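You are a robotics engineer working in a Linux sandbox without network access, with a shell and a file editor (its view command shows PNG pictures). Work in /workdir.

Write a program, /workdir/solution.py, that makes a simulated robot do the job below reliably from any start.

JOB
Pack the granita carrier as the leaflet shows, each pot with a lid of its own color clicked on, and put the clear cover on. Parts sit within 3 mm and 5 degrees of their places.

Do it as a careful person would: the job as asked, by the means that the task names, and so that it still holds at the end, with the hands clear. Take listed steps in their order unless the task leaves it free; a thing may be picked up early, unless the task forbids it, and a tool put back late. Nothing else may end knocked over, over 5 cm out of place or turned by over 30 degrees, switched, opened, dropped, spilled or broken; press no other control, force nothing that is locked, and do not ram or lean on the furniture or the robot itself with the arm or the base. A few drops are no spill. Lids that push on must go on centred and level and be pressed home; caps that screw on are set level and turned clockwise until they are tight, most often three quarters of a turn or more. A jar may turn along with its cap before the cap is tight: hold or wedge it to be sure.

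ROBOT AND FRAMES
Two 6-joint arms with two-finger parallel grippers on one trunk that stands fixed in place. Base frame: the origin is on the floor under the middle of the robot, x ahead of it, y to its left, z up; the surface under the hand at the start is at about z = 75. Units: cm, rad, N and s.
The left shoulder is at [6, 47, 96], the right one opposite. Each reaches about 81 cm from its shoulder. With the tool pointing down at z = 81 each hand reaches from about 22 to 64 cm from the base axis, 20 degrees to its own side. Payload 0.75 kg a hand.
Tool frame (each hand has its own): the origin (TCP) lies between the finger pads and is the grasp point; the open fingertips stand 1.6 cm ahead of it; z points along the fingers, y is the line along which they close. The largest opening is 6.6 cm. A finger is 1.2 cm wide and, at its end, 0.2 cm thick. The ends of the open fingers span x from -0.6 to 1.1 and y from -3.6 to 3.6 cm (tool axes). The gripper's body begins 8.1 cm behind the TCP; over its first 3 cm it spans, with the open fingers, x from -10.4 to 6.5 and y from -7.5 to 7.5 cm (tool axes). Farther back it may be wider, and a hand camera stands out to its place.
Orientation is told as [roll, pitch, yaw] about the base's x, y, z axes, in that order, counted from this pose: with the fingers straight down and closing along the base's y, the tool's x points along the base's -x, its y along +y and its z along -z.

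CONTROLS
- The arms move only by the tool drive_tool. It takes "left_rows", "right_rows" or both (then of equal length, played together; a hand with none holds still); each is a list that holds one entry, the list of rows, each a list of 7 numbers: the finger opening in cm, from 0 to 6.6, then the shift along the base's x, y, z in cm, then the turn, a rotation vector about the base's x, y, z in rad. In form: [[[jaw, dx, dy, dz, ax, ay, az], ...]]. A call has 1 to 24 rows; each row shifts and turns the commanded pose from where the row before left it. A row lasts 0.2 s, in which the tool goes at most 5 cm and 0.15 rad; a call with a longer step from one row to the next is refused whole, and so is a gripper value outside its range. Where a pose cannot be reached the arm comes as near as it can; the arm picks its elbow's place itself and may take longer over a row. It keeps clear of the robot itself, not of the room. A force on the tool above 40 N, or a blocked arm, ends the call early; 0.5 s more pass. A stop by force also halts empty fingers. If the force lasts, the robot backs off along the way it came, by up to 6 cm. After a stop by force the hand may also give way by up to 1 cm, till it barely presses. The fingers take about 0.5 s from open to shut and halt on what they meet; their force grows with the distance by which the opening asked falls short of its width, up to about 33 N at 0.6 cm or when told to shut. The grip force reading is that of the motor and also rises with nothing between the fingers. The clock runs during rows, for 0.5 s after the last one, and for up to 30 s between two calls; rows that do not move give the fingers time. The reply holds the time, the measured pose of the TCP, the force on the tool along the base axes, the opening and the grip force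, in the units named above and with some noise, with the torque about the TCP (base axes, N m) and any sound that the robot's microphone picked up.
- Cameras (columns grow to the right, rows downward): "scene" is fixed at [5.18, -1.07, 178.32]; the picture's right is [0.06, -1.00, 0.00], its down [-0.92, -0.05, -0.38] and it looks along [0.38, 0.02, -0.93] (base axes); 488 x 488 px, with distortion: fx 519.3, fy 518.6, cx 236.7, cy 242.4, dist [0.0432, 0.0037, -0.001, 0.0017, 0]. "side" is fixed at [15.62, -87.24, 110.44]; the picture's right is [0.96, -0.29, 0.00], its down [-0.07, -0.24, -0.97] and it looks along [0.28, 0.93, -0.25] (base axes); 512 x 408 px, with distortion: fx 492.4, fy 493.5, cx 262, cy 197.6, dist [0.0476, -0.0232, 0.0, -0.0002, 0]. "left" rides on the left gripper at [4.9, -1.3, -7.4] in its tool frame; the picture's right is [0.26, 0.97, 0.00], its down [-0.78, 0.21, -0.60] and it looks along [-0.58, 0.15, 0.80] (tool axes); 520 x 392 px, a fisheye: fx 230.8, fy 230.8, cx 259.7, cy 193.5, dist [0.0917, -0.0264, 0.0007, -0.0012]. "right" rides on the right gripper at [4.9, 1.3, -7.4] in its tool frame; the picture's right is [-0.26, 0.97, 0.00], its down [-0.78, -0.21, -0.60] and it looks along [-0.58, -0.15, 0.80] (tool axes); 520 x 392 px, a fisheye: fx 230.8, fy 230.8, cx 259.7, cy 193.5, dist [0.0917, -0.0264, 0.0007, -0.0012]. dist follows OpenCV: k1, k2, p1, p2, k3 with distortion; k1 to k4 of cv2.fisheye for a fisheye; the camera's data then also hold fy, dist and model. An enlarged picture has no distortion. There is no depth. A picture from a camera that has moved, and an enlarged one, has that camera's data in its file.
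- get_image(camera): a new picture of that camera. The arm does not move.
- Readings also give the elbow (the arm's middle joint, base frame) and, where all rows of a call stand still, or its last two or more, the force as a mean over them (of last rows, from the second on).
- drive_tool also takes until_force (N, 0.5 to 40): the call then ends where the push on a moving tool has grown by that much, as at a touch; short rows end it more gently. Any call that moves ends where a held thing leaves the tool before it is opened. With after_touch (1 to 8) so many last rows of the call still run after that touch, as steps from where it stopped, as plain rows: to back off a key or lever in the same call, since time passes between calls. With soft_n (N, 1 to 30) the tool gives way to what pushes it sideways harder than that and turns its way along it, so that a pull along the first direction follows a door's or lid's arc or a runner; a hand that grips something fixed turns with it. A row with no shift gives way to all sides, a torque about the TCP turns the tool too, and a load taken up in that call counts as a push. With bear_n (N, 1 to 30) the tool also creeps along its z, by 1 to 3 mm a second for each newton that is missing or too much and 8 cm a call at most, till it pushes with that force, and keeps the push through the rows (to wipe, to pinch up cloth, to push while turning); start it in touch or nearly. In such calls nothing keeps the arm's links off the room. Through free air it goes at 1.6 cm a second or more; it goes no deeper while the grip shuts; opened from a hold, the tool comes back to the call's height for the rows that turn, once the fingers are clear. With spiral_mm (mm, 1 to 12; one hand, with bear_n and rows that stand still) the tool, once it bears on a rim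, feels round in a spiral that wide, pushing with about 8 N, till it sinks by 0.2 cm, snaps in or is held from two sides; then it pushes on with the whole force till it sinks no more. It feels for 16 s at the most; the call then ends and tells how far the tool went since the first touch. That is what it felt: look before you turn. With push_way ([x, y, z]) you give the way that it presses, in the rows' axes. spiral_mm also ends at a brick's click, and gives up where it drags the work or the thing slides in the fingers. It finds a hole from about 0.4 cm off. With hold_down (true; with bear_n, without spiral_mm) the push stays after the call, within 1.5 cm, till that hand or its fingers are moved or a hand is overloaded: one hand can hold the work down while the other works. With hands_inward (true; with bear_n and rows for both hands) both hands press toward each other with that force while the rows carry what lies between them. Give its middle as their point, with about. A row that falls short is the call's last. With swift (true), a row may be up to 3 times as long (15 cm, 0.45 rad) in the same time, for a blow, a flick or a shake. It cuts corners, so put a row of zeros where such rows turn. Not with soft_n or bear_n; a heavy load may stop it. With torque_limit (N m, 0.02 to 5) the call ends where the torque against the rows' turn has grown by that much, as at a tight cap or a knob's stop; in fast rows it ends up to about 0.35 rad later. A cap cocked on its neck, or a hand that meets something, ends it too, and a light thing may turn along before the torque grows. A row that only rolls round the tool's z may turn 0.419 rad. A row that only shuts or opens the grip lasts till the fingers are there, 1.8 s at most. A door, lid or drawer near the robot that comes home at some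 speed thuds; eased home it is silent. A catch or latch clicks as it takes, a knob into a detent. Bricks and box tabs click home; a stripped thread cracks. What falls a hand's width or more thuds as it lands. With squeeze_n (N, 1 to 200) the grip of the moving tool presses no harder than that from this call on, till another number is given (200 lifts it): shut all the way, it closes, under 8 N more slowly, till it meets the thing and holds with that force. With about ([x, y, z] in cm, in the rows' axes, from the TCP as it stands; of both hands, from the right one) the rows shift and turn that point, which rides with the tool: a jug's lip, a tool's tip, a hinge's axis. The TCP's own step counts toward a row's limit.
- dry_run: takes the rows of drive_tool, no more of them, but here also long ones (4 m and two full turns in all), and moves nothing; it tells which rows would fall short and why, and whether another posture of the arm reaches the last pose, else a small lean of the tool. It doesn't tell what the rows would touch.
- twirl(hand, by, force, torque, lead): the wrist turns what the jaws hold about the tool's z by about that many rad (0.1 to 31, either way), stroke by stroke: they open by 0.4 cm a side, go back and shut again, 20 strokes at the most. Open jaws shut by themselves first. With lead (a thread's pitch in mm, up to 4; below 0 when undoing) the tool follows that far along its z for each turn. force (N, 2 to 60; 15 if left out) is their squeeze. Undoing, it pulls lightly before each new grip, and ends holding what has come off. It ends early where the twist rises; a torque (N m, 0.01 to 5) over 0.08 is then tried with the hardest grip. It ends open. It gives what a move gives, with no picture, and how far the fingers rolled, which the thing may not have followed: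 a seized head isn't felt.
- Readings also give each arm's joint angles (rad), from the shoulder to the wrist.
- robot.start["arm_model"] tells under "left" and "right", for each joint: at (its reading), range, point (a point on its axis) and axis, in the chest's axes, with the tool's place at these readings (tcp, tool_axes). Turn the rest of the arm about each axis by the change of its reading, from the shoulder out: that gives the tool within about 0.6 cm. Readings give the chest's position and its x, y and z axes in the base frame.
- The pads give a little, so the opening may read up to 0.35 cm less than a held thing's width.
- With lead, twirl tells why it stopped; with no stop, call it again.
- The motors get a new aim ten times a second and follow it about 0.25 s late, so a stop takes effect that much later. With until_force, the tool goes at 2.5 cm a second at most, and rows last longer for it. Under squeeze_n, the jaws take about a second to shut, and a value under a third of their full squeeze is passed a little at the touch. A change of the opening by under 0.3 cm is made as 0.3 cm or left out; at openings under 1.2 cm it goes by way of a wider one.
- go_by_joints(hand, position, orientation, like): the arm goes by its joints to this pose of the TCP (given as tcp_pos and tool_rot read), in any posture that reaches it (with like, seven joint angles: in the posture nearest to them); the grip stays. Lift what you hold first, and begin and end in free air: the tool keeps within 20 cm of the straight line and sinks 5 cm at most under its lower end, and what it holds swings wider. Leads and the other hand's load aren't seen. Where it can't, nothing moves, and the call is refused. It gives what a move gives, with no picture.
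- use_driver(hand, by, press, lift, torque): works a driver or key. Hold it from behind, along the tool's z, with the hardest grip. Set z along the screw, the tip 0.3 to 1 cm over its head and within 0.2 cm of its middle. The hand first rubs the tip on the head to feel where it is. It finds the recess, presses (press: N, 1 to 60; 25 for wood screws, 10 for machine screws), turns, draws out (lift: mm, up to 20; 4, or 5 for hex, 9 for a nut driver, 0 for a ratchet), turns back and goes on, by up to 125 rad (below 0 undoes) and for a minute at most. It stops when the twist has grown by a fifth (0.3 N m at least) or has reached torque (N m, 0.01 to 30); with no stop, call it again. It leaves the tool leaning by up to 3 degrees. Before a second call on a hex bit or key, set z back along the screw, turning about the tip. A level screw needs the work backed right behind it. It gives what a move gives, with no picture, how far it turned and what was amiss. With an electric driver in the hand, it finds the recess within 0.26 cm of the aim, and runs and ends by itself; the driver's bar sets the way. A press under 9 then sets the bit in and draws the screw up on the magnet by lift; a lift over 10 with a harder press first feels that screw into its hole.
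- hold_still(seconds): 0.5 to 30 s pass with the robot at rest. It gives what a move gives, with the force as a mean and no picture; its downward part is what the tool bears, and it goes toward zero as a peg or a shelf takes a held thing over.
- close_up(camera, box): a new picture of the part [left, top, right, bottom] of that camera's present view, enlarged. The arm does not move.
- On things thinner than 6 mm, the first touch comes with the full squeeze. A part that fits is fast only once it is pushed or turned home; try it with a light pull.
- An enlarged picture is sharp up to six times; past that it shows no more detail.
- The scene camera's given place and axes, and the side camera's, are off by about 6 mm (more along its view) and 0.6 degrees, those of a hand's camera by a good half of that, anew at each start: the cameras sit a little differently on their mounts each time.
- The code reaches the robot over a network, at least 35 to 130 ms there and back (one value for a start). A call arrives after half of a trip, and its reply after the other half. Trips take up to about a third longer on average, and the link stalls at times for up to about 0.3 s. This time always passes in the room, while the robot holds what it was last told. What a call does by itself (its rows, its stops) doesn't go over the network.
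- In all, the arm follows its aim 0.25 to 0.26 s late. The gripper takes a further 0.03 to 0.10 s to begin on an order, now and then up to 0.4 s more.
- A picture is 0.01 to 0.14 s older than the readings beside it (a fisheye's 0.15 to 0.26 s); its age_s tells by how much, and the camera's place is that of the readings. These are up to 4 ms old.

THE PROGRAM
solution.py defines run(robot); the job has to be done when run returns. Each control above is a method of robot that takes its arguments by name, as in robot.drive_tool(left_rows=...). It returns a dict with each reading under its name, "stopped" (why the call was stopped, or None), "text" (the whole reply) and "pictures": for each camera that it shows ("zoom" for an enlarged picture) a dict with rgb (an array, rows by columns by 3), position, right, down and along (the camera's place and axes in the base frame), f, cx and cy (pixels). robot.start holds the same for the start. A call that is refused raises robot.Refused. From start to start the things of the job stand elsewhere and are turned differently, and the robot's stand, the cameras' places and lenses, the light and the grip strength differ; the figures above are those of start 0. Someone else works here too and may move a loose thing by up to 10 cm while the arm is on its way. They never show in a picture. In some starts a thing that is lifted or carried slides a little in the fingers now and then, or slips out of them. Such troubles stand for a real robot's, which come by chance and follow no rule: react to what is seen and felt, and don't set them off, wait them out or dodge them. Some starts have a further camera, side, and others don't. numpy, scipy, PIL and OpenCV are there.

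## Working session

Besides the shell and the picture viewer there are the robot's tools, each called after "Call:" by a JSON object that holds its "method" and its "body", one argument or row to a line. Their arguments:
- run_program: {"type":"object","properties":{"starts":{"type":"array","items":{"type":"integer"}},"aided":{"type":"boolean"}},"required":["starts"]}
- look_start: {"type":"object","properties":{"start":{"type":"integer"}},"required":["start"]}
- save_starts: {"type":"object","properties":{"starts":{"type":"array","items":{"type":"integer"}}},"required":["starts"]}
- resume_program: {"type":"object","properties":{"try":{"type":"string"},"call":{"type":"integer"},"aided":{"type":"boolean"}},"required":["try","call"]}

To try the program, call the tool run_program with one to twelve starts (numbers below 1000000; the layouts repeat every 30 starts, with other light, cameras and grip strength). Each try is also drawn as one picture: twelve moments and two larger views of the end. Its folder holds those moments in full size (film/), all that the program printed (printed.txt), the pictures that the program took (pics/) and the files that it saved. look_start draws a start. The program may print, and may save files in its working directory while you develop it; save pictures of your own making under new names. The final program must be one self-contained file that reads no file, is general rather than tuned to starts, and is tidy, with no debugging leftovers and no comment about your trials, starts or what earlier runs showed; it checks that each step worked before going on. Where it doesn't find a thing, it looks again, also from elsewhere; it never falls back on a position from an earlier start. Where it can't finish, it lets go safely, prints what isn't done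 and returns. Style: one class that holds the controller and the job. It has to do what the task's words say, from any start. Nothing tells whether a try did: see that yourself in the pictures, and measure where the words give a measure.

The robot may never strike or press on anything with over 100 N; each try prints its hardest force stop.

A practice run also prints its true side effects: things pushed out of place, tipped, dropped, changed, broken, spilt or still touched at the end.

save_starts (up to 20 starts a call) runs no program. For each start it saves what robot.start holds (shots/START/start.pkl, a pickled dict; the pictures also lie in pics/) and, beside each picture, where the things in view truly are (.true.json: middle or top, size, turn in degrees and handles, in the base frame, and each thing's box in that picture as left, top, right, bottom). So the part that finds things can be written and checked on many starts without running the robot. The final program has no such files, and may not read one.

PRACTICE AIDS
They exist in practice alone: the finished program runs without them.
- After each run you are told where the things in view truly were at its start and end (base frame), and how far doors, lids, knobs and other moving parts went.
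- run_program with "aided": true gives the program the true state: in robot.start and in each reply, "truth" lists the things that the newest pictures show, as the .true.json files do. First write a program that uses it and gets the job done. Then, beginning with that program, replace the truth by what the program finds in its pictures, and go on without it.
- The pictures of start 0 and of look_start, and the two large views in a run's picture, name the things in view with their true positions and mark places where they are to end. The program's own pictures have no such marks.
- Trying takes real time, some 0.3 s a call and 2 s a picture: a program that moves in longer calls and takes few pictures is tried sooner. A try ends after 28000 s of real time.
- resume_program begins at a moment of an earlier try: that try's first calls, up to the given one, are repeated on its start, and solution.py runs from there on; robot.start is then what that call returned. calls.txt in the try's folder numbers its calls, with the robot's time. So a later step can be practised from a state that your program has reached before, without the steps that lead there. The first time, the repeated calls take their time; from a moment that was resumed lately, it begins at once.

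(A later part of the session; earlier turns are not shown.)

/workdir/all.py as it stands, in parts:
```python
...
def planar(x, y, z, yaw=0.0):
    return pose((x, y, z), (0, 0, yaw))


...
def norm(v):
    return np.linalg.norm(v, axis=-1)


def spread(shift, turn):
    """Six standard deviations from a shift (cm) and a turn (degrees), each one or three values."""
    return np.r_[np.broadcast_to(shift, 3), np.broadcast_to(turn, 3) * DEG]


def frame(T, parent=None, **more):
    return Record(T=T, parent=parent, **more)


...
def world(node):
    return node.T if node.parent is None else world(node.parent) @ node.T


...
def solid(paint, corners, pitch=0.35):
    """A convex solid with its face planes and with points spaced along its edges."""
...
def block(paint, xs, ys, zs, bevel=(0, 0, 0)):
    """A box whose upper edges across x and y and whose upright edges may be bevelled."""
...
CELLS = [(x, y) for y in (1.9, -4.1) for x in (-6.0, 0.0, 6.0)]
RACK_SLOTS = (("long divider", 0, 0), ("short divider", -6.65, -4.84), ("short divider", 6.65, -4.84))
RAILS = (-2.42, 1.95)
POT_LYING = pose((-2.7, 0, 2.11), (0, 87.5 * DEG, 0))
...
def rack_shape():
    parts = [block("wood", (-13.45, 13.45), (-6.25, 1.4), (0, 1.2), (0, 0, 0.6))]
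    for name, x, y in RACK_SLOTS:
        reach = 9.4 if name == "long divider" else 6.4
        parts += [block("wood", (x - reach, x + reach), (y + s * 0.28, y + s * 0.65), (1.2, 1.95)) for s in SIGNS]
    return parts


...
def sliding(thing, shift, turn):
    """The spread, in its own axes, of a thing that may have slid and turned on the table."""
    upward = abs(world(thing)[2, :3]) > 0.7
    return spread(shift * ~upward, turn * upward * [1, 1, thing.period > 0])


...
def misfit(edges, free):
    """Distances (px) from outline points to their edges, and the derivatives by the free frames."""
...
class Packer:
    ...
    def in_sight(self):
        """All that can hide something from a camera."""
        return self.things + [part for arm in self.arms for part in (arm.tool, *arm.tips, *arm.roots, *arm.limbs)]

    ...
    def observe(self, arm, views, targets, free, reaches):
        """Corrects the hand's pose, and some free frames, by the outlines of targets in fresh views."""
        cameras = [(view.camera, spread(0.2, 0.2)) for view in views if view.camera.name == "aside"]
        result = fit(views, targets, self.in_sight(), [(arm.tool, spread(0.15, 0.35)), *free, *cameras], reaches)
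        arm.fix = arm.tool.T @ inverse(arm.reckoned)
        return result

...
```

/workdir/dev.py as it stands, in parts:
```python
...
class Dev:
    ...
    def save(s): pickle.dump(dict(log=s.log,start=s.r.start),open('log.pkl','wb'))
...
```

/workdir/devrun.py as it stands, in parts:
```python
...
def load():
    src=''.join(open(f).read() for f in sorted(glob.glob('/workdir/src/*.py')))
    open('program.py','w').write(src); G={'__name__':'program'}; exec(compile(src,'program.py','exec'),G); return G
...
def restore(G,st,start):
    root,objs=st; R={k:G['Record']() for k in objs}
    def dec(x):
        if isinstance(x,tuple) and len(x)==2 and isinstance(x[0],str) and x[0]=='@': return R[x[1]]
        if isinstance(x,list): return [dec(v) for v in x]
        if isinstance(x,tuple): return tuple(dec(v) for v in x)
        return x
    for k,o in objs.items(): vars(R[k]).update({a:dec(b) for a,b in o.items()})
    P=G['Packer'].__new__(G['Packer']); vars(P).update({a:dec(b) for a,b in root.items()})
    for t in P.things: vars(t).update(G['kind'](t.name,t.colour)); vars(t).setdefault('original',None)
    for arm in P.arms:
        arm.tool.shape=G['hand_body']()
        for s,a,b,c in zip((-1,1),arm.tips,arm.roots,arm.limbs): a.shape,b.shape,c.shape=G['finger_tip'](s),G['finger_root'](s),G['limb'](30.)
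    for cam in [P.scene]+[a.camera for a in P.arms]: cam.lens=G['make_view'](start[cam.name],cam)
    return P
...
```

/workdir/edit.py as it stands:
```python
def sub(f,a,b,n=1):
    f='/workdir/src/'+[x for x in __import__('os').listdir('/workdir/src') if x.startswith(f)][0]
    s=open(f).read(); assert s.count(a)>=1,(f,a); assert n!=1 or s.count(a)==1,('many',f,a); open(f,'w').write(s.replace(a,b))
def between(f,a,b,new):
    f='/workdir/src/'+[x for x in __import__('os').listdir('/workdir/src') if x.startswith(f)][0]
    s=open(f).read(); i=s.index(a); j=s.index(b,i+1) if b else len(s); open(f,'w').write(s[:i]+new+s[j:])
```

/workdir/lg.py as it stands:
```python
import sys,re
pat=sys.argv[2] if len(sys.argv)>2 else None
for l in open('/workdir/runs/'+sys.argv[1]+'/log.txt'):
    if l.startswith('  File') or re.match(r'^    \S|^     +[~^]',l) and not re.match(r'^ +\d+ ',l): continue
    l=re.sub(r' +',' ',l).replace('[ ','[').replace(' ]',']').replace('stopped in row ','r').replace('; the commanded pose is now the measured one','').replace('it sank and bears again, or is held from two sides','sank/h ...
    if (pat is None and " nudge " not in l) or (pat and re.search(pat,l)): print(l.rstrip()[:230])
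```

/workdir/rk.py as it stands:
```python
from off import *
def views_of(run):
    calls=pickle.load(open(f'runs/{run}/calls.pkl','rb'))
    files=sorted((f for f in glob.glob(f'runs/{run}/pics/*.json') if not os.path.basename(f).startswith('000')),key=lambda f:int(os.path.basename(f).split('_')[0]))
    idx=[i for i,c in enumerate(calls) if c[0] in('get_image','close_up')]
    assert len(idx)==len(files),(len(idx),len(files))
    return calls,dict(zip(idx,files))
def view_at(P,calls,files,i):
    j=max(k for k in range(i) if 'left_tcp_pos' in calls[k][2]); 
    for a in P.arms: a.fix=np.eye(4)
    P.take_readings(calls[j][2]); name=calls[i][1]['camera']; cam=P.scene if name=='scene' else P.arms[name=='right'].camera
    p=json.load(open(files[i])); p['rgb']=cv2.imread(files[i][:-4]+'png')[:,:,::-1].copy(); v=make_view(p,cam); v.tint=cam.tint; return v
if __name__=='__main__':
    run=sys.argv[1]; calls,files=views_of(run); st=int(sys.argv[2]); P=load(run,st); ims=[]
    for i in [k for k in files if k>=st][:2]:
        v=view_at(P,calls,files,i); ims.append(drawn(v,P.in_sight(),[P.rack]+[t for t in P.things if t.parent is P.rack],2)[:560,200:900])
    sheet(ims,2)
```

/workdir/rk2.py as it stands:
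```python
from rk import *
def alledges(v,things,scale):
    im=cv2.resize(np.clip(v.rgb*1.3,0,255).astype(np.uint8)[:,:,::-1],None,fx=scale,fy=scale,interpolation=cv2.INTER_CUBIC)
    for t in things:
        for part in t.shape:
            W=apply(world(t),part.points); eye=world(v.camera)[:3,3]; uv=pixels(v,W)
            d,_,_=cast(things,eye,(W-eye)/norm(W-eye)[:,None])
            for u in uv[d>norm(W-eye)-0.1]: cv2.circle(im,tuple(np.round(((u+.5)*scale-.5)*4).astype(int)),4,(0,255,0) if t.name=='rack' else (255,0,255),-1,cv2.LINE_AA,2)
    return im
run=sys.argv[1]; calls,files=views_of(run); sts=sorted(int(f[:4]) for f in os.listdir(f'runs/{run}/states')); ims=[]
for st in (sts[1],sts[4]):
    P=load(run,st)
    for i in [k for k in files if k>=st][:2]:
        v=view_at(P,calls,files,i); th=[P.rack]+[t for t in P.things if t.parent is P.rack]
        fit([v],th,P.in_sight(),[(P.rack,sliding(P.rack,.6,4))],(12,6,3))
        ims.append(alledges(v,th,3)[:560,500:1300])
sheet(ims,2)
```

View /workdir/pics/m.png

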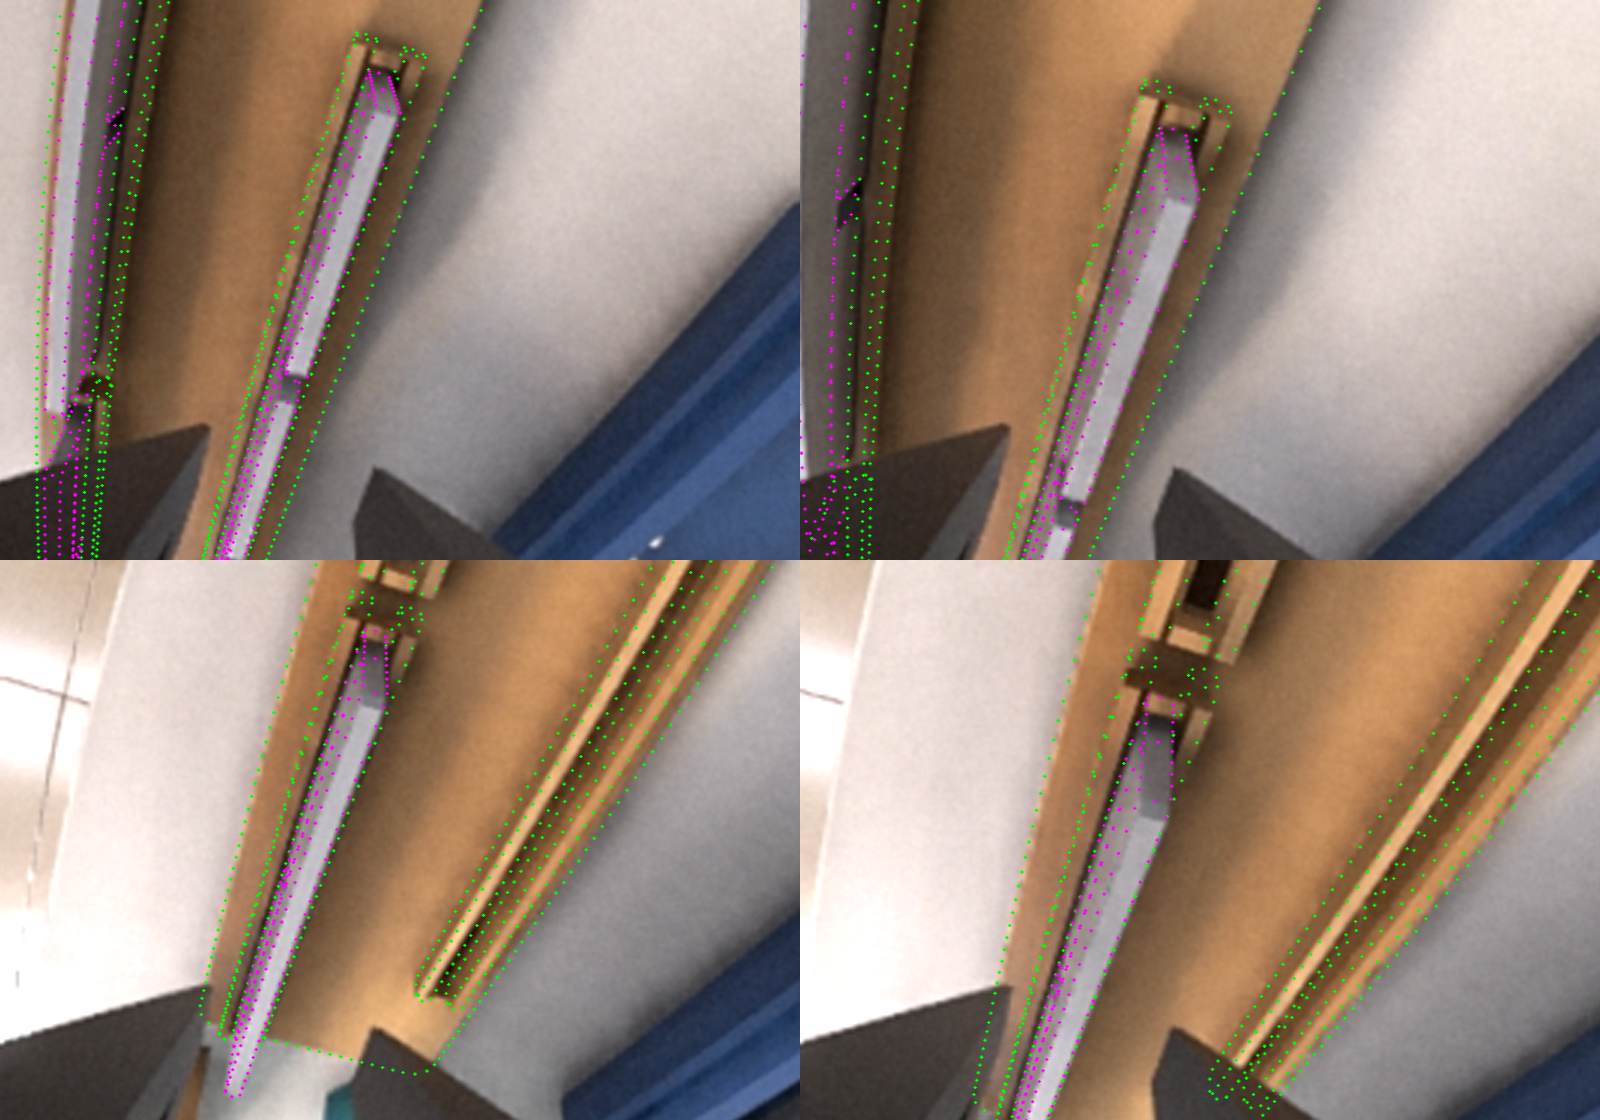

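```bash
cd /workdir && cat > rk3.py <<'E'
from rk import *
rows=[]
for d in sorted(glob.glob('runs/03[89]_start*')):
    run=d[5:]
    if run[-2:] in('65','85','79','73'): continue
    calls,files=views_of(run); L=open(d+'/log.txt').read().split('\n'); st=None
    for l in L:
        w=l.split()
        if len(w)>2 and w[1]=='PACK': st=int(w[0])
        if len(w)>3 and w[1]=='leg' and w[3]=='divider':
            P=load(run,st); R=P.rack; divs=[t for t in P.things if t.parent is R]
            quads=[frame(np.eye(4),R,shape=[s],name='q') for s in (
               solid('wood',[v for v in R.shape[0].vertices if v[1]>0]+[(x,-2,z) for x in(-13,13) for z in(0,1.2)]),
               solid('wood',[v for v in R.shape[0].vertices if v[1]<0]+[(x,-3,z) for x in(-13,13) for z in(0,1.2)]))]
            for q in quads:
                p=q.shape[0]; k=(abs(p.points[:,0])<12.5)&(abs(p.points[:,1]+2.5)>2); p.points,p.tangents,p.faces=p.points[k],p.tangents[k],p.faces[k]
            mid=frame(np.eye(4),R,shape=[block('wood',(-13.4,13.4),(-4,-1),(0,1.2))]+R.shape[1:])
            for i in [k for k in files if k>=st][:2]:
                v=view_at(P,calls,files,i); R.T=R.T.copy(); T0=R.T
                fit([v],[R]+divs,P.in_sight(),[(R,sliding(R,.6,4))],(20,10,6,3))
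                things=[t for t in P.in_sight() if t is not R]+quads+[mid]; D0=[t.T.copy() for t in divs]
                for q in quads: q.T=np.eye(4)
                r=fit([v],quads+divs,things,[(R,spread([.3,0,0],[0,0,1]))]+[(q,spread([0,.4,0],0)) for q in quads]+[(t,spread([.2,.3,0],[0.3,0,.2])) for t in divs],(8,5,3))
                o={('long' if t.name[0]=='l' else 'short'):t.T[1,3] for t,n in zip(divs,r.found[2:]) if n>25}
                rows.append([quads[0].T[1,3]+1.4 if r.found[0]>15 else np.nan,quads[1].T[1,3]-6.25 if r.found[1]>15 else np.nan,o.get('long',np.nan),o.get('short',np.nan)])
                for t,T in zip(divs,D0): t.T=T
A=np.array(rows); np.save('rk3.npy',A)
for n,(a,b) in dict(back_long=(0,2),front_short=(1,3),short_long=(3,2),width=(0,1),back_short=(0,3),front_long=(1,2)).items():
    x=A[:,a]-A[:,b]; x=x[np.isfinite(x)]; print(n,len(x),np.percentile(x,[10,25,50,75,90]) if len(x) else '')
E
time python3 rk3.py
```

```text
Traceback (most recent call last):
  File "/workdir/rk3.py", line 19, in <module>
    v=view_at(P,calls,files,i); R.T=R.T.copy(); T0=R.T
  File "/workdir/rk.py", line 11, in view_at
    P.take_readings(calls[j][2]); name=calls[i][1]['camera']; cam=P.scene if name=='scene' else P.arms[name=='right'].camera
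    ~~~~~~~~~~~~~~~^^^^^^^^^^^^^
  File "all.py", line 949, in take_readings
    arm.q = np.delete(reply[arm.hand + "_joint angles"], 2) * arm.senses
                                                              ^^^^^^^^^^
AttributeError: 'types.SimpleNamespace' object has no attribute 'senses'

real	0m7.248s
user	0m7.029s
sys	0m0.203s
```

```bash
cd /workdir && sed -i "s/        arm.tool.shape=G\['hand_body'\]()/        arm.tool.shape=G['hand_body'](); arm.senses=np.array([-arm.side,1,1,-arm.side,1,-arm.side])/" devrun.py && time python3 rk3.py
```

```text
back_long 35 [1.37 1.38 1.4  1.4  1.41]
front_short 59 [-1.4  -1.39 -1.37 -1.36 -1.34]
short_long 9 [-4.8  -4.79 -4.78 -4.74 -4.72]
width 65 [7.49 7.51 7.53 7.55 7.58]
back_short 80 [6.12 6.14 6.16 6.18 6.2 ]
front_long 11 [-6.19 -6.18 -6.15 -6.11 -6.11]
real	1m19.275s
user	1m17.344s
sys	0m0.354s
```

```bash
cd /workdir && python3 - <<'E'
from edit import *
sub('c_','''("short divider", -6.65, -4.84), ("short divider", 6.65, -4.84))''','''("short divider", -6.6, -4.78), ("short divider", 6.6, -4.78))''')
sub('c_','''(-13.45, 13.45), (-6.25, 1.4)''','''(-13.35, 13.35), (-6.14, 1.39)''')
sub('c_','''reach = 9.4 if name == "long divider" else 6.4''','''reach = 9.25 if name == "long divider" else 6.25''')
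sub('c_','''RAILS = (-2.42, 1.95)''','''RAILS = (-2.39, 1.95)''')
E
cat > rk4.py <<'E'
from rk import *
rows=[]
for d in sorted(glob.glob('runs/039_start*')):
    run=d[5:]
    if run[-2:] in('85','79','73'): continue
    calls,files=views_of(run); L=open(d+'/log.txt').read().split('\n'); st=None
    for l in L:
        w=l.split()
        if len(w)>2 and w[1]=='PACK': st=int(w[0])
        if len(w)>3 and w[1]=='leg' and w[3]=='divider':
            P=load(run,st); R=P.rack; divs=[t for t in P.things if t.parent is R]; arm=P.arms[w[4]=='right']
            for t in divs:
                if t.name[0]=='s': t.T=planar(6.6*np.sign(t.T[0,3]),-4.78,1.2)
            for i in [k for k in files if k>=st][:2]:
                v=view_at(P,calls,files,i); th=min([t for t in divs if t.name.split()[0]==w[2]],key=lambda t:norm(gap(world(t),arm.tool.T)[:2]))
                r=P.observe(arm,[v],[R,th],[(R,sliding(R,.6,4)),(th,spread([0.3, 0.05, 0], [4, 0, 0.5]))],(24,12,6,3))
            rows.append(np.r_[w[2]=='long',gap(arm.reckoned,arm.tool.T)[2]*10,r.share])
A=np.array(rows)
for k in (0,1): print(np.sort(A[A[:,0]==k,1]),np.median(A[A[:,0]==k,2:],0))
E
python3 rk4.py; python3 rk2.py 039_start80
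```

```text
[-1.75 -1.22 -0.5  -0.22  0.02  0.05  0.12  0.22  0.42  0.43  0.51  0.52  0.53  0.57  0.59  0.65  1.05  1.17] [0.98 0.96]
[0.37 1.2  1.37 1.55 1.72 2.11 2.15 2.49 2.57] [0.94 0.97]
```

Call:
{"method": "resume_program", "body": {
  "try": "039_start85",
  "call": 85
}}

```text
start 85: the program ran to its end; ended at 303 s after 95 calls; force stops 0; side effects: none; picture: runs/042_start85/film.png
truly, at the start (base frame, cm): carrier base middle [54.6, -7.8, 77.1], turned -84.0 degrees; long divider middle [35.8, -7.5, 77.8], turned -76.0 degrees; short divider middle [29.6, -2.2, 77.8], turned -76.0 degrees; freezer pack middle [38.5, -26.6, 78.1], turned -6.0 degrees; short divider middle [32.7, -15.0, 77.8], turned -76.0 degrees; freezer pack middle [60.0, -26.1, 78.1], turned 19.0 degrees; spoon packet middle [32.1, -38.5, 77.8], turned 84.0 degrees; granita pot middle [47.3, 19.8, 77.7], turned -87.0 degrees; granita pot middle [61.0, 13.1, 77.7], turned -102.0 degrees; granita pot middle [58.3, 32.0, 77.7], turned -118.0 degrees; granita pot middle [52.8, 12.5, 77.7], turned 134.0 degrees; granita pot middle [70.7, 19.3, 77.7], turned 41.0 degrees; granita pot middle [61.2, 21.5, 77.7], turned -167.0 degrees; carrier cover middle [50.5, -41.2, 79.3], turned -13.0 degrees; pot lid middle [40.5, 28.5, 75.8], turned -90.0 degrees; pot lid middle [32.6, 12.7, 75.8], turned 64.0 degrees
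truly, at the end (base frame, cm): carrier base middle [60.2, -7.9, 77.1], turned -88.0 degrees; long divider middle [59.1, -7.8, 77.6], turned -88.0 degrees; short divider middle [29.8, -0.9, 77.8], turned -76.0 degrees; freezer pack middle [38.5, -26.6, 78.1], turned -6.0 degrees; short divider middle [33.0, -13.6, 77.8], turned -76.0 degrees; freezer pack middle [60.0, -26.1, 78.1], turned 19.0 degrees; spoon packet middle [32.1, -38.5, 77.8], turned 84.0 degrees; granita pot middle [47.3, 19.8, 77.7], turned -87.0 degrees; granita pot middle [61.0, 13.1, 77.7], turned -102.0 degrees; granita pot middle [58.3, 32.0, 77.7], turned -118.0 degrees; granita pot middle [52.8, 12.5, 77.7], turned 134.0 degrees; granita pot middle [70.7, 19.3, 77.7], turned 41.0 degrees; granita pot middle [61.2, 21.5, 77.7], turned -167.0 degrees; carrier cover middle [50.5, -41.2, 79.3], turned -13.0 degrees; pot lid middle [40.5, 28.5, 75.8], turned -90.0 degrees; pot lid middle [32.6, 12.7, 75.8], turned 64.0 degrees
EXC 5, in run
    self.advance()
    ~~~~~~~~~~~~^^
  File "/workdir/exp4.py", line 4, in advance
    if P.done>=1: raise SystemError('stop')
                  ^^^^^^^^^^^^^^^^^^^^^^^^^
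SystemError: stop
```

```bash
cd /workdir && python3 lg.py 042_start85 | grep -v "side \|show" | cut -c1-190 | head -40
```

```text
 0 PACK step 0 call 85 t 5
 0 leg long divider right 22.45 13.66 [36.15 -6.97 76.2]
 4 slide [-11.09 0.98 -10.43 2.01 18.16 1.28] [3.23 8.15 1.08 7.37 1.26]
 4 obs [1, 2] share [0.95 0.96] n [114 222] fix [-1.31 -0.62 3.84 -0.02 0.08 0.33] long [0.92 -0.27 -0.85 0.33 -1.36 -0.] rack [-0.05 0.01 0. 0. 0. -0.03] w 0.28
 7 slide [1.93 -0.31 2.89 -0.21 -2.26 -0.25] [9.83]
 7 obs [3, 4] share [0.94 0.94] n [124 197] fix [-0.89 -0.52 2.8 0.02 0.16 0.21] long [-0.48 0.19 -0.27 -0.68 0.63 0.17] rack [-0.06 0.11 0. 0. 0. 0.03] w 0.28
 11 aligned [-0.28 -0.15 8.42 -0.15 0.5 0.04]
 18 down [0.93 1.16 5.42 0.97 -0.35 0.05] [3.5 1.6 12.6]
 22 slide [0.05 -0.12 -1.24 1.21 0.35 -0.2] [10.76]
 22 obs [5, 6] share [0.95 0.95] n [126 203] fix [-0.82 -1.16 2.47 0.06 0.38 0.43] long [0.32 -0.08 -0.71 0.11 0.04 0.04] rack [-0.11 0.06 0. 0. 0. 0.01] w 0.28
 26 aligned [-0.4 0.43 9.44 -0.21 0.54 0.16]
 35 down [1.83 1.83 3.08 0.87 -0.24 -0.12] [4.4 2.2 11.7]
 39 slide [0.19 -0.36 -0.32 -0.08 0.37 -0.2] [11.06]
 39 obs [7, 8] share [0.96 0.95] n [129 201] fix [-0.48 -1.7 2.76 0.08 0.45 0.46] long [0.11 0.12 -0.43 -0.18 0.16 0.15] rack [-0.04 0.1 0. 0. 0. 0.01] w 0.28
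 42 aligned [-0.1 -0.08 10.43 -0.17 0.7 -0.09]
 50 down [1.81 1.23 3.08 0.73 -0.11 -0.39] [3.5 0.4 11.5]
 51 FAILED the long divider did not go into place
 56 seek carrier False 0.91 [60.43 -7.73] -88.08
 56 PACK step 0 call 141 t 66
 56 leg long divider right 38.35 6.58 [59.33 -7.76 76.]
 61 slide [-1.04 0.08 -2.61 0.14 3.09 0.05] [14.4]
 61 obs [9, 10, 11] share [0.94 0.89] n [235 985] fix [0.12 0.48 -0.26 0.19 0.29 0.29] long [-0.06 0.04 -0.36 -0.02 -0. 0.04] carri [0.04 0. -0. -0. 0. 0.01] w 0.28
 65 slide [-0.05 0.08 0.17 0.07 0.01 0.04] [14.99]
 65 obs [12, 13, 14] share [0.98 0.89] n [244 982] fix [0.12 0.45 0.01 0.15 0.27 0.32] long [0.01 0.01 -0.18 -0.03 -0.06 0.03] carri [0.05 0.01 -0. -0. -0. 0.] w 0.28
 70 aligned [0.15 -0.12 34.33 -0.23 0.46 0.19]
 87 down [0.2 0.16 -0.4 -0.11 0.67 -0.1] [-26.1 -13.1 8.8]
 91 obs [] share [0.92] n [549] fix [-0.12 0.56 -0.21 0.35 0.17 0.23] carri [-0.04 0.04 -0. -0. -0. 0.03] w 0.97
 92 RESULT [-0.48 -0.24 -0.61 0.2 -0.24 -0.15] [128.2 -1. 123.5 -0.8 130.2 -0.6 119. -0.8 6.1 26.1]
 92 PACK step 0 call 177 t 108
 95 REVIEW [0.93 0.99] [-0.05 -1.12 0.99]
 95 Traceback (most recent call last):
SystemError: stop

 95 END t 111
```

```bash
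cd /workdir && cat > rk5.py <<'E'
from rk import *
data=[]
for d in sorted(glob.glob('runs/039_start*')):
    run=d[5:]
    if run[-2:] in('85','79','73'): continue
    calls,files=views_of(run); L=open(d+'/log.txt').read().split('\n'); st=None
    for l in L:
        w=l.split()
        if len(w)>2 and w[1]=='PACK': st=int(w[0])
        if len(w)>3 and w[1]=='leg' and w[3]=='divider': data.append((run,calls,files,st,w))
for h,fr,bk,rail in eval(sys.argv[1]):
    shape=[block("wood",(-13.35,13.35),(fr,bk),(0,h),(0,0,0.6))]
    for name,x,y in RACK_SLOTS:
        reach=9.25 if name=="long divider" else 6.25
        shape+=[block("wood",(x-reach,x+reach),(y+s*0.28,y+s*0.65),(h,rail)) for s in SIGNS]
    rows=[]
    for run,calls,files,st,w in data:
        P=load(run,st); R=P.rack; R.shape=shape; divs=[t for t in P.things if t.parent is R]; arm=P.arms[w[4]=='right']
        for t in divs:
            if t.name[0]=='s': t.T=planar(6.6*np.sign(t.T[0,3]),-4.78,1.2)
        z=[]
        for i in [k for k in files if k>=st][:2]:
            v=view_at(P,calls,files,i); th=min([t for t in divs if t.name.split()[0]==w[2]],key=lambda t:norm(gap(world(t),arm.tool.T)[:2]))
            r=P.observe(arm,[v],[R,th],[(R,sliding(R,.6,4)),(th,spread([0.3, 0.05, 0], [4, 0, 0.5]))],(24,12,6,3)); z.append(gap(arm.reckoned,arm.tool.T)[2]*10)
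        rms=np.sqrt(np.mean(np.concatenate([np.minimum(np.where(e.score>0,abs(misfit(e,[])[0]),9).min(1),1.5)**2 for e in r.traces])))
        rows.append(np.r_[w[2]=='long',z,r.share,rms])
    A=np.array(rows); print(h,fr,bk,rail,'short',np.median(A[A[:,0]==0,1:],0),'long',np.median(A[A[:,0]==1,1:],0),flush=True)
E
time python3 rk5.py "[(1.2,-6.14,1.39,1.95),(0.9,-6.18,1.42,1.95),(0.6,-6.2,1.45,1.95),(1.2,-6.14,1.39,1.7),(0.9,-6.18,1.42,1.7)]"
```

```text
1.2 -6.14 1.39 1.95 short [-0.14  0.43  0.98  0.96  0.45] long [0.   1.72 0.94 0.97 0.43]
0.9 -6.18 1.42 1.95 short [-2.05 -1.44  0.9   0.93  0.58] long [-1.02  1.02  0.94  0.97  0.51]
0.6 -6.2 1.45 1.95 short [-3.58 -2.42  0.87  0.91  0.63] long [-1.07  0.29  0.92  0.95  0.59]
1.2 -6.14 1.39 1.7 short [0.26 0.43 0.97 0.96 0.46] long [0.44 0.73 0.98 0.97 0.39]
0.9 -6.18 1.42 1.7 short [-1.76 -1.65  0.95  0.93  0.52] long [-0.23 -0.1   0.98  0.96  0.4 ]
real	1m31.006s
user	1m30.328s
sys	0m0.329s
```

```bash
cd /workdir && wc -l src/*.py && grep -n "RAILS\|def rack_shape" -n src/*.py && ls runs | tail -20
```

```text
   98 src/a_geometry.py
  123 src/b_shapes.py
  259 src/c_things.py
  190 src/d_vision.py
  119 src/e_search.py
  107 src/f_paths.py
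  201 src/g_control.py
  195 src/h_looking.py
  121 src/i_planning.py
  267 src/j_handling.py
  202 src/k_job.py
 1882 total
src/c_things.py:11:RAILS = (-2.39, 1.95)
src/c_things.py:40:def rack_shape():
src/i_planning.py:35:        shelves = [self.rack.T @ planar(x, *RAILS) for x in (-6, -3, 3, 6) if thing.name == "lid" and not self.rack.lost]
038_start72
038_start73
038_start74
038_start75
038_start76
039_start65
039_start70
039_start73
039_start77
039_start78
039_start79
039_start80
039_start81
039_start82
039_start83
039_start84
039_start85
040_start85
041_start85
042_start85
```

```bash
cd /workdir && cat src/c_things.py
```

```text
# ----------------------------------------------------------------------------
# The things of the job. Each has its origin in the middle of its foot, x along its length.
# The carrier's y points to its spoon pocket.
# ----------------------------------------------------------------------------

FLOOR, RIM, LEDGE, LID_SEAT = 1.0, 4.2, 3.2, 4.85
CELLS = [(x, y) for y in (1.9, -4.1) for x in (-6.0, 0.0, 6.0)]
RACK_SLOTS = (("long divider", 0, 0), ("short divider", -6.6, -4.78), ("short divider", 6.6, -4.78))
RAILS = (-2.39, 1.95)
POT_LYING = pose((-2.7, 0, 2.11), (0, 87.5 * DEG, 0))
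LEAFLET_LEAN = pose(turn=(60 * DEG, 0, 0))
PANEL, PANEL_SCALE = np.array([10.2, 5.4]), 0.41
SIGNS = (-1, 1)
NOWHERE = pose((0, 0, -500))
SHIFTING, STAYING = spread([0.3, 0.3, 0], [0, 0, 1]), spread([0.02, 0.02, 0], [0, 0, 0.05])
STOCK = [("carrier",), ("rack",), ("leaflet",), ("freezer pack",), ("freezer pack",), ("cover",), ("spoon packet",),
         *[(name, colour) for name in ("pot", "lid") for colour in 2 * FLAVOURS]]


def carrier_shape():
    parts = [block("blue", (-11.2, 11.2), (-6.9, 6.9), (0, FLOOR)),
             block("white", (-11.2, 11.2), (4.7, 5.1), (FLOOR, 4.0), (0, 0.05, 0))]
    for s in SIGNS:
        for x, y, heights in ((12.2, 7.85, (0, RIM)), (12.7, 8.4, (2.7, LEDGE))):
            end = ((11.2, y), (x - 0.6, y), (x - 0.18, y - 0.18), (x, y - 0.6))
            parts.append(solid("blue", [(s * a, t * b, z) for t in SIGNS for z in heights for a, b in end]))
            parts.append(block("blue", (-11.2, 11.2), (s * 6.9, s * y), heights))
        parts.append(block("white", (s * 8.8, s * 9.2), (-6.9, 4.7), (FLOOR, 4.0), (0.05, 0, 0)))
        corner = ((11.2, FLOOR), (11.2, 4.0), (6.18, FLOOR), (6.18, 3.8), (6.38, 4.0))
        parts.append(solid("white", [(s * x, y, z) for y in (5.1, 6.9) for x, z in corner]))
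        for t in SIGNS:
            rib = t * np.array([0.26, 0.6])
            parts.append(block("white", (s * 8.8, s * 8.3), rib - 1.1, (FLOOR, 3.8), (0, 0.1, 0)))
            parts += [block("white", rib + 3 * s, ys, (FLOOR, 3.8), (0.1, 0, 0)) for ys in ((4.2, 4.7), (-6.9, -6.4))]
    return parts


def rack_shape():
    parts = [block("wood", (-13.35, 13.35), (-6.14, 1.39), (0, 1.2), (0, 0, 0.6))]
    for name, x, y in RACK_SLOTS:
        reach = 9.25 if name == "long divider" else 6.25
        parts += [block("wood", (x - reach, x + reach), (y + s * 0.28, y + s * 0.65), (1.2, 1.95)) for s in SIGNS]
    return parts


def divider_shape(spans, whole, notched):
    return ([block("grey", (spans[0][0], spans[-1][1]), (-0.2, 0.2), whole)]
            + [block("grey", span, (-0.2, 0.2), notched) for span in spans])


def pot_shape(colour):
    """A pot with its white band. Its glossy foot mirrors the table and shows no clear outline."""
    levels = ((colour, 0, 2.97), ("white", 2.97, 3.76), (colour, 3.76, 5.4))
    parts = [turned(paint, *[(2.11 + 0.24 * z / 5.4, z) for z in heights]) for paint, *heights in levels]
    foot, clear = parts[0], parts[0].points[:, 2] > 2.5
    foot.points, foot.tangents, foot.faces = foot.points[clear], foot.tangents[clear], foot.faces[clear]
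    return parts


def handle_shape():
    return ([rounded("blue", (-4.48, 4.48), (-0.68, 0.68), (7.2, 8.6), 0.3)]
            + [rounded("blue", (s * 3.2, s * 4.42), (-0.61, 0.61), (5.8, 7.7), 0.18) for s in SIGNS])


def on_leaflet(x, y, lift=0.0):
    """The point of the leaflet at which its picture from above shows a place in the carrier."""
    return apply(LEAFLET_LEAN, (*(PANEL + PANEL_SCALE * np.array([x, y])), lift))


def leaflet_shape():
    board = solid("white", apply(LEAFLET_LEAN, list(itertools.product((-21.2, 21.2), (0, 30), (-0.3, 0)))), 1.0)
    return [board, solid("blue", [on_leaflet(*corner) for corner in itertools.product((-12.7, 12.7), (-8.4, 8.4), (0, 0.01))])]


@functools.cache
def kind(name, colour=None):
    """Shape, collision hull and grip data of a kind of thing.

    period: the turn after which it looks the same (0 if round); width: what the fingers close on;
    tips: height down to which the fingers reach; spots: where along its length they may take it;
    squeeze: N; play: how it can lie in its seat.
    """
    def made(shape, hull=None, period=np.pi, **grip):
        hull = hull or [solid("table", np.vstack([part.vertices for part in shape]))]
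        return dict(name=name, colour=colour, shape=shape, hull=hull, period=period,
                    height=bounds(hull)[1][2], points=skin(hull, 1.0), **grip)

    slot, pocket = spread([0.04, 0.04, 0.4], [0.5, 2, 0.2]), spread([0.1, 0.06, 0.4], [1, 2, 0.4])
    if name == "carrier":
        return made(carrier_shape(), carrier_shape(), 2 * np.pi, paint="blue")
    if name == "rack":
        return made(rack_shape(), rack_shape(), 2 * np.pi, paint="wood")
    if name == "leaflet":
        return made(leaflet_shape(), leaflet_shape()[:1], 2 * np.pi, paint="blue")
    if name == "long divider":
        shape = divider_shape(((-8.75, -3.28), (-2.72, 2.72), (3.28, 8.75)), (0, 1.6), (1.6, 3.2))
        return made(shape, paint="grey", width=0.4, tips=1.5, spots=(0, 1.5, 4.7, 6.2), squeeze=33, play=slot)
    if name == "short divider":
        shape = divider_shape(((-5.75, -0.27), (0.27, 5.75)), (1.6, 3.2), (0, 1.6))
        return made(shape, paint="grey", width=0.4, tips=1.7, spots=(-2.6, 1.8, 2.6, 3.4), squeeze=33, play=slot)
    if name == "freezer pack":
        shape = [rounded("teal", (-5.58, 5.58), (-0.89, 0.89), (0, 6.2), 0.28)]
        hull = [block("teal", (-5.6, 5.6), (-0.9, 0.9), (0, 6.2))]
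        return made(shape, hull, paint="teal", width=1.8, tips=4.1, spots=(0, 1.5, 3), squeeze=33, play=pocket)
    if name == "spoon packet":
        shape = [block("wood", (-6, 6), (-0.8, 0.8), (0, 5.6))]
        return made(shape, paint="wood", width=1.6, tips=3.9, spots=(0, 1.5, 3, 4.5), squeeze=20, play=pocket)
    if name == "pot":
        play = spread([0.3, 0.3, 0.05], [0.3, 0.3, 0])
        return made(pot_shape(colour), period=0, paint=colour, width=4.6, tips=3.8, spots=(0,), squeeze=25, play=play)
    if name == "lid":
        shape, play = [turned(colour, (2.67, 0), (2.67, 1.25), (2.1, 1.7))], spread([0.03, 0.03, 0.05], [0.5, 0.5, 0])
        return made(shape, period=0, paint=colour, width=5.35, tips=0.3, spots=(0,), squeeze=33, play=play)
    hull = [block("table", (-12.65, 12.65), (-8.3, 8.3), (0, 5.8)), block("blue", (-4.5, 4.5), (-0.7, 0.7), (5.8, 8.6))]
    play = spread([0.15, 0.15, 0.4], [1, 1, 1])
    return made(handle_shape(), hull, paint="blue", width=1.4, tips=7.1, spots=(0, 1, 2), squeeze=33, play=play)


def make_thing(name, colour=None, T=NOWHERE, parent=None):
    return frame(T, parent, lost=parent is None, relays=0, tries=0, setbacks=[], original=None, **kind(name, colour))


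def make_seat(T, parent=None, depth=0.0, cost=0.0, home=None, **more):
    """A place for a thing, so deep below the rim that guides it. home is the seat in the carrier that it leads to."""
    return frame(T, parent, depth=depth, cost=cost, home=home, **more)


def openings(thing):
    """How far the fingers open to let go of a thing, and to take it."""
    return [round(min(thing.width + give, 6.6), 1) for give in (0.6, 2.0)]


def mark(thing):
    """The corners, in the base frame, of what is coloured in a thing."""
    low, high = bounds([part for part in thing.shape if PAINTS[part.paint] == thing.paint])
    return apply(world(thing), list(itertools.product(*zip(low, high))))


def lose(thing):
    thing.T, thing.parent, thing.lost = NOWHERE, None, True


def cell_of(pot):
    return min(CELLS, key=lambda cell: norm(pot.T[:2, 3] - cell))


def is_lying(thing):
    return thing.name == "pot" and tilt_of(world(thing)) > 60 * DEG


def grip_depth(thing):
    """How far below a thing's top the fingers reach."""
    return 2.9 if is_lying(thing) else thing.height - thing.tips


def sliding(thing, shift, turn):
    """The spread, in its own axes, of a thing that may have slid and turned on the table."""
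    upward = abs(world(thing)[2, :3]) > 0.7
    return spread(shift * ~upward, turn * upward * [1, 1, thing.period > 0])


def is_slab(thing):
    return thing.name.endswith(("divider", "pack", "packet"))


def is_held(thing):
    return hasattr(thing.parent, "hand")


def label(thing):
    return f"{thing.colour} {thing.name}" if thing.colour else thing.name


# ----------------------------------------------------------------------------
# The gripper, in the tool's frame, and the arm
# ----------------------------------------------------------------------------

PAD = np.array([0.35, 0, 1.3])
HAND_LENGTH, UPPER_ARM, FOREARM = 19.98, np.array([5.955, 0, 30.0]), 30.0
JOINT_AXES = (2, 1, 1, 2, 1, 2)
JOINT_LOW = np.array([-3.05, -1.81, 0.2, -3.05, -1.83, -3.05])
JOINT_HIGH = np.array([3.05, 1.22, 3.1, 3.05, 2.2, 3.05])


@functools.cache
def finger_tip(s):
    section = ((1.6, (-0.15, 0.86), (0, 0.1)), (-4.6, (-2.35, 2.1), (0.6, 2.85)))
    return [solid("black", [(x, s * y, z) for z, xs, ys in section for x in xs for y in ys], 0.12)]


@functools.cache
def finger_root(s):
    bulge = [(1.7 + 1.3 * np.cos(a), s * y, -4.9 + 1.6 * np.sin(a))
             for a in np.arange(8) * np.pi / 4 for y in (0.45, 3.1)]
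    return [solid("black", bulge), block("black", (-2.7, 1.9), (s * 0.4, s * 3.2), (-8.1, -4.5))]


@functools.cache
def hand_body():
    return [block("black", (-2.3, 2.1), (-7.6, 7.6), (-10.8, -8.0)),
            block("black", (-12, -3), (-2.4, 2.4), (-14.2, -9.8)),
            block("black", (-3.3, 3.3), (-3.3, 3.3), (-23, -10.8))]


@functools.cache
def hand_points(opening):
    """Points on the fingers, on the gripper's body and on its camera."""
    camera = block("black", (4.6, 6.7), (-2.4, 2.4), (-9.4, -7.4))
    points = [skin(hand_body(), 2.4), skin([camera], 1.3)]
    for s in SIGNS:
        fine, coarse = skin(finger_tip(s), 0.4), skin(finger_tip(s) + finger_root(s), 1.3)
        points.append(np.r_[fine[fine[:, 2] > -1.0], coarse[coarse[:, 2] <= -1.0]] + (0, s * opening / 2, 0))
    return np.vstack(points)


@functools.cache
def limb(length):
    return [block("black", (-3.2, 3.2), (-3.6, 3.6), (-3, length + 3))]


def links(shoulder, q):
    """Poses of the six joints and of the tool."""
    origins = (shoulder, (0, 0, 0), UPPER_ARM, (0, 0, FOREARM), (0, 0, 0), (0, 0, 0))
    steps = [pose(origin, np.eye(3)[axis] * angle) for origin, axis, angle in zip(origins, JOINT_AXES, q)]
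    return list(itertools.accumulate(steps + [pose((0, 0, HAND_LENGTH))], np.matmul))


def forward(shoulder, q):
    return links(shoulder, q)[-1]


def jacobian(shoulder, q):
    *joints, tool = links(shoulder, q)
    axes = np.array([T[:3, axis] for T, axis in zip(joints, JOINT_AXES)])
    return np.c_[np.cross(axes, [tool[:3, 3] - T[:3, 3] for T in joints]), axes].T


def wrist_of(T):
    return T[..., :3, 3] - HAND_LENGTH * T[..., :3, 2]


def joints_for(shoulder, T):
    """Joint angles, with the elbow up and the wrist bent down, for one tool pose or a stack of them."""
    x, y, z = np.moveaxis(wrist_of(T) - shoulder, -1, 0)
    upper, crank = norm(UPPER_ARM), np.arctan2(UPPER_ARM[0], UPPER_ARM[2])
    bend = np.arccos(np.clip((x * x + y * y + z * z - upper ** 2 - FOREARM ** 2) / (2 * upper * FOREARM), -1, 1))
    waist = np.arctan2(y, x)
    pitch = np.arctan2(np.hypot(x, y), z) - np.arctan2(FOREARM * np.sin(bend), upper + FOREARM * np.cos(bend))
    forearm = Rotation.from_euler("ZY", np.c_[waist.ravel(), (pitch + bend).ravel()])
    M = forearm.inv().as_matrix().reshape(T[..., :3, :3].shape) @ T[..., :3, :3]
    return np.stack([waist, pitch - crank, bend + crank, np.arctan2(M[..., 1, 2], M[..., 0, 2]),
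                     np.arccos(np.clip(M[..., 2, 2], -1, 1)), np.arctan2(M[..., 2, 1], -M[..., 2, 0])], -1)


def leaning(heading, lean):
    """The tool with level jaws, its fingers leaning from straight down toward a heading."""
    return pose(turn=(0, 0, heading)) @ pose(turn=(0, np.pi - lean, 0))
```

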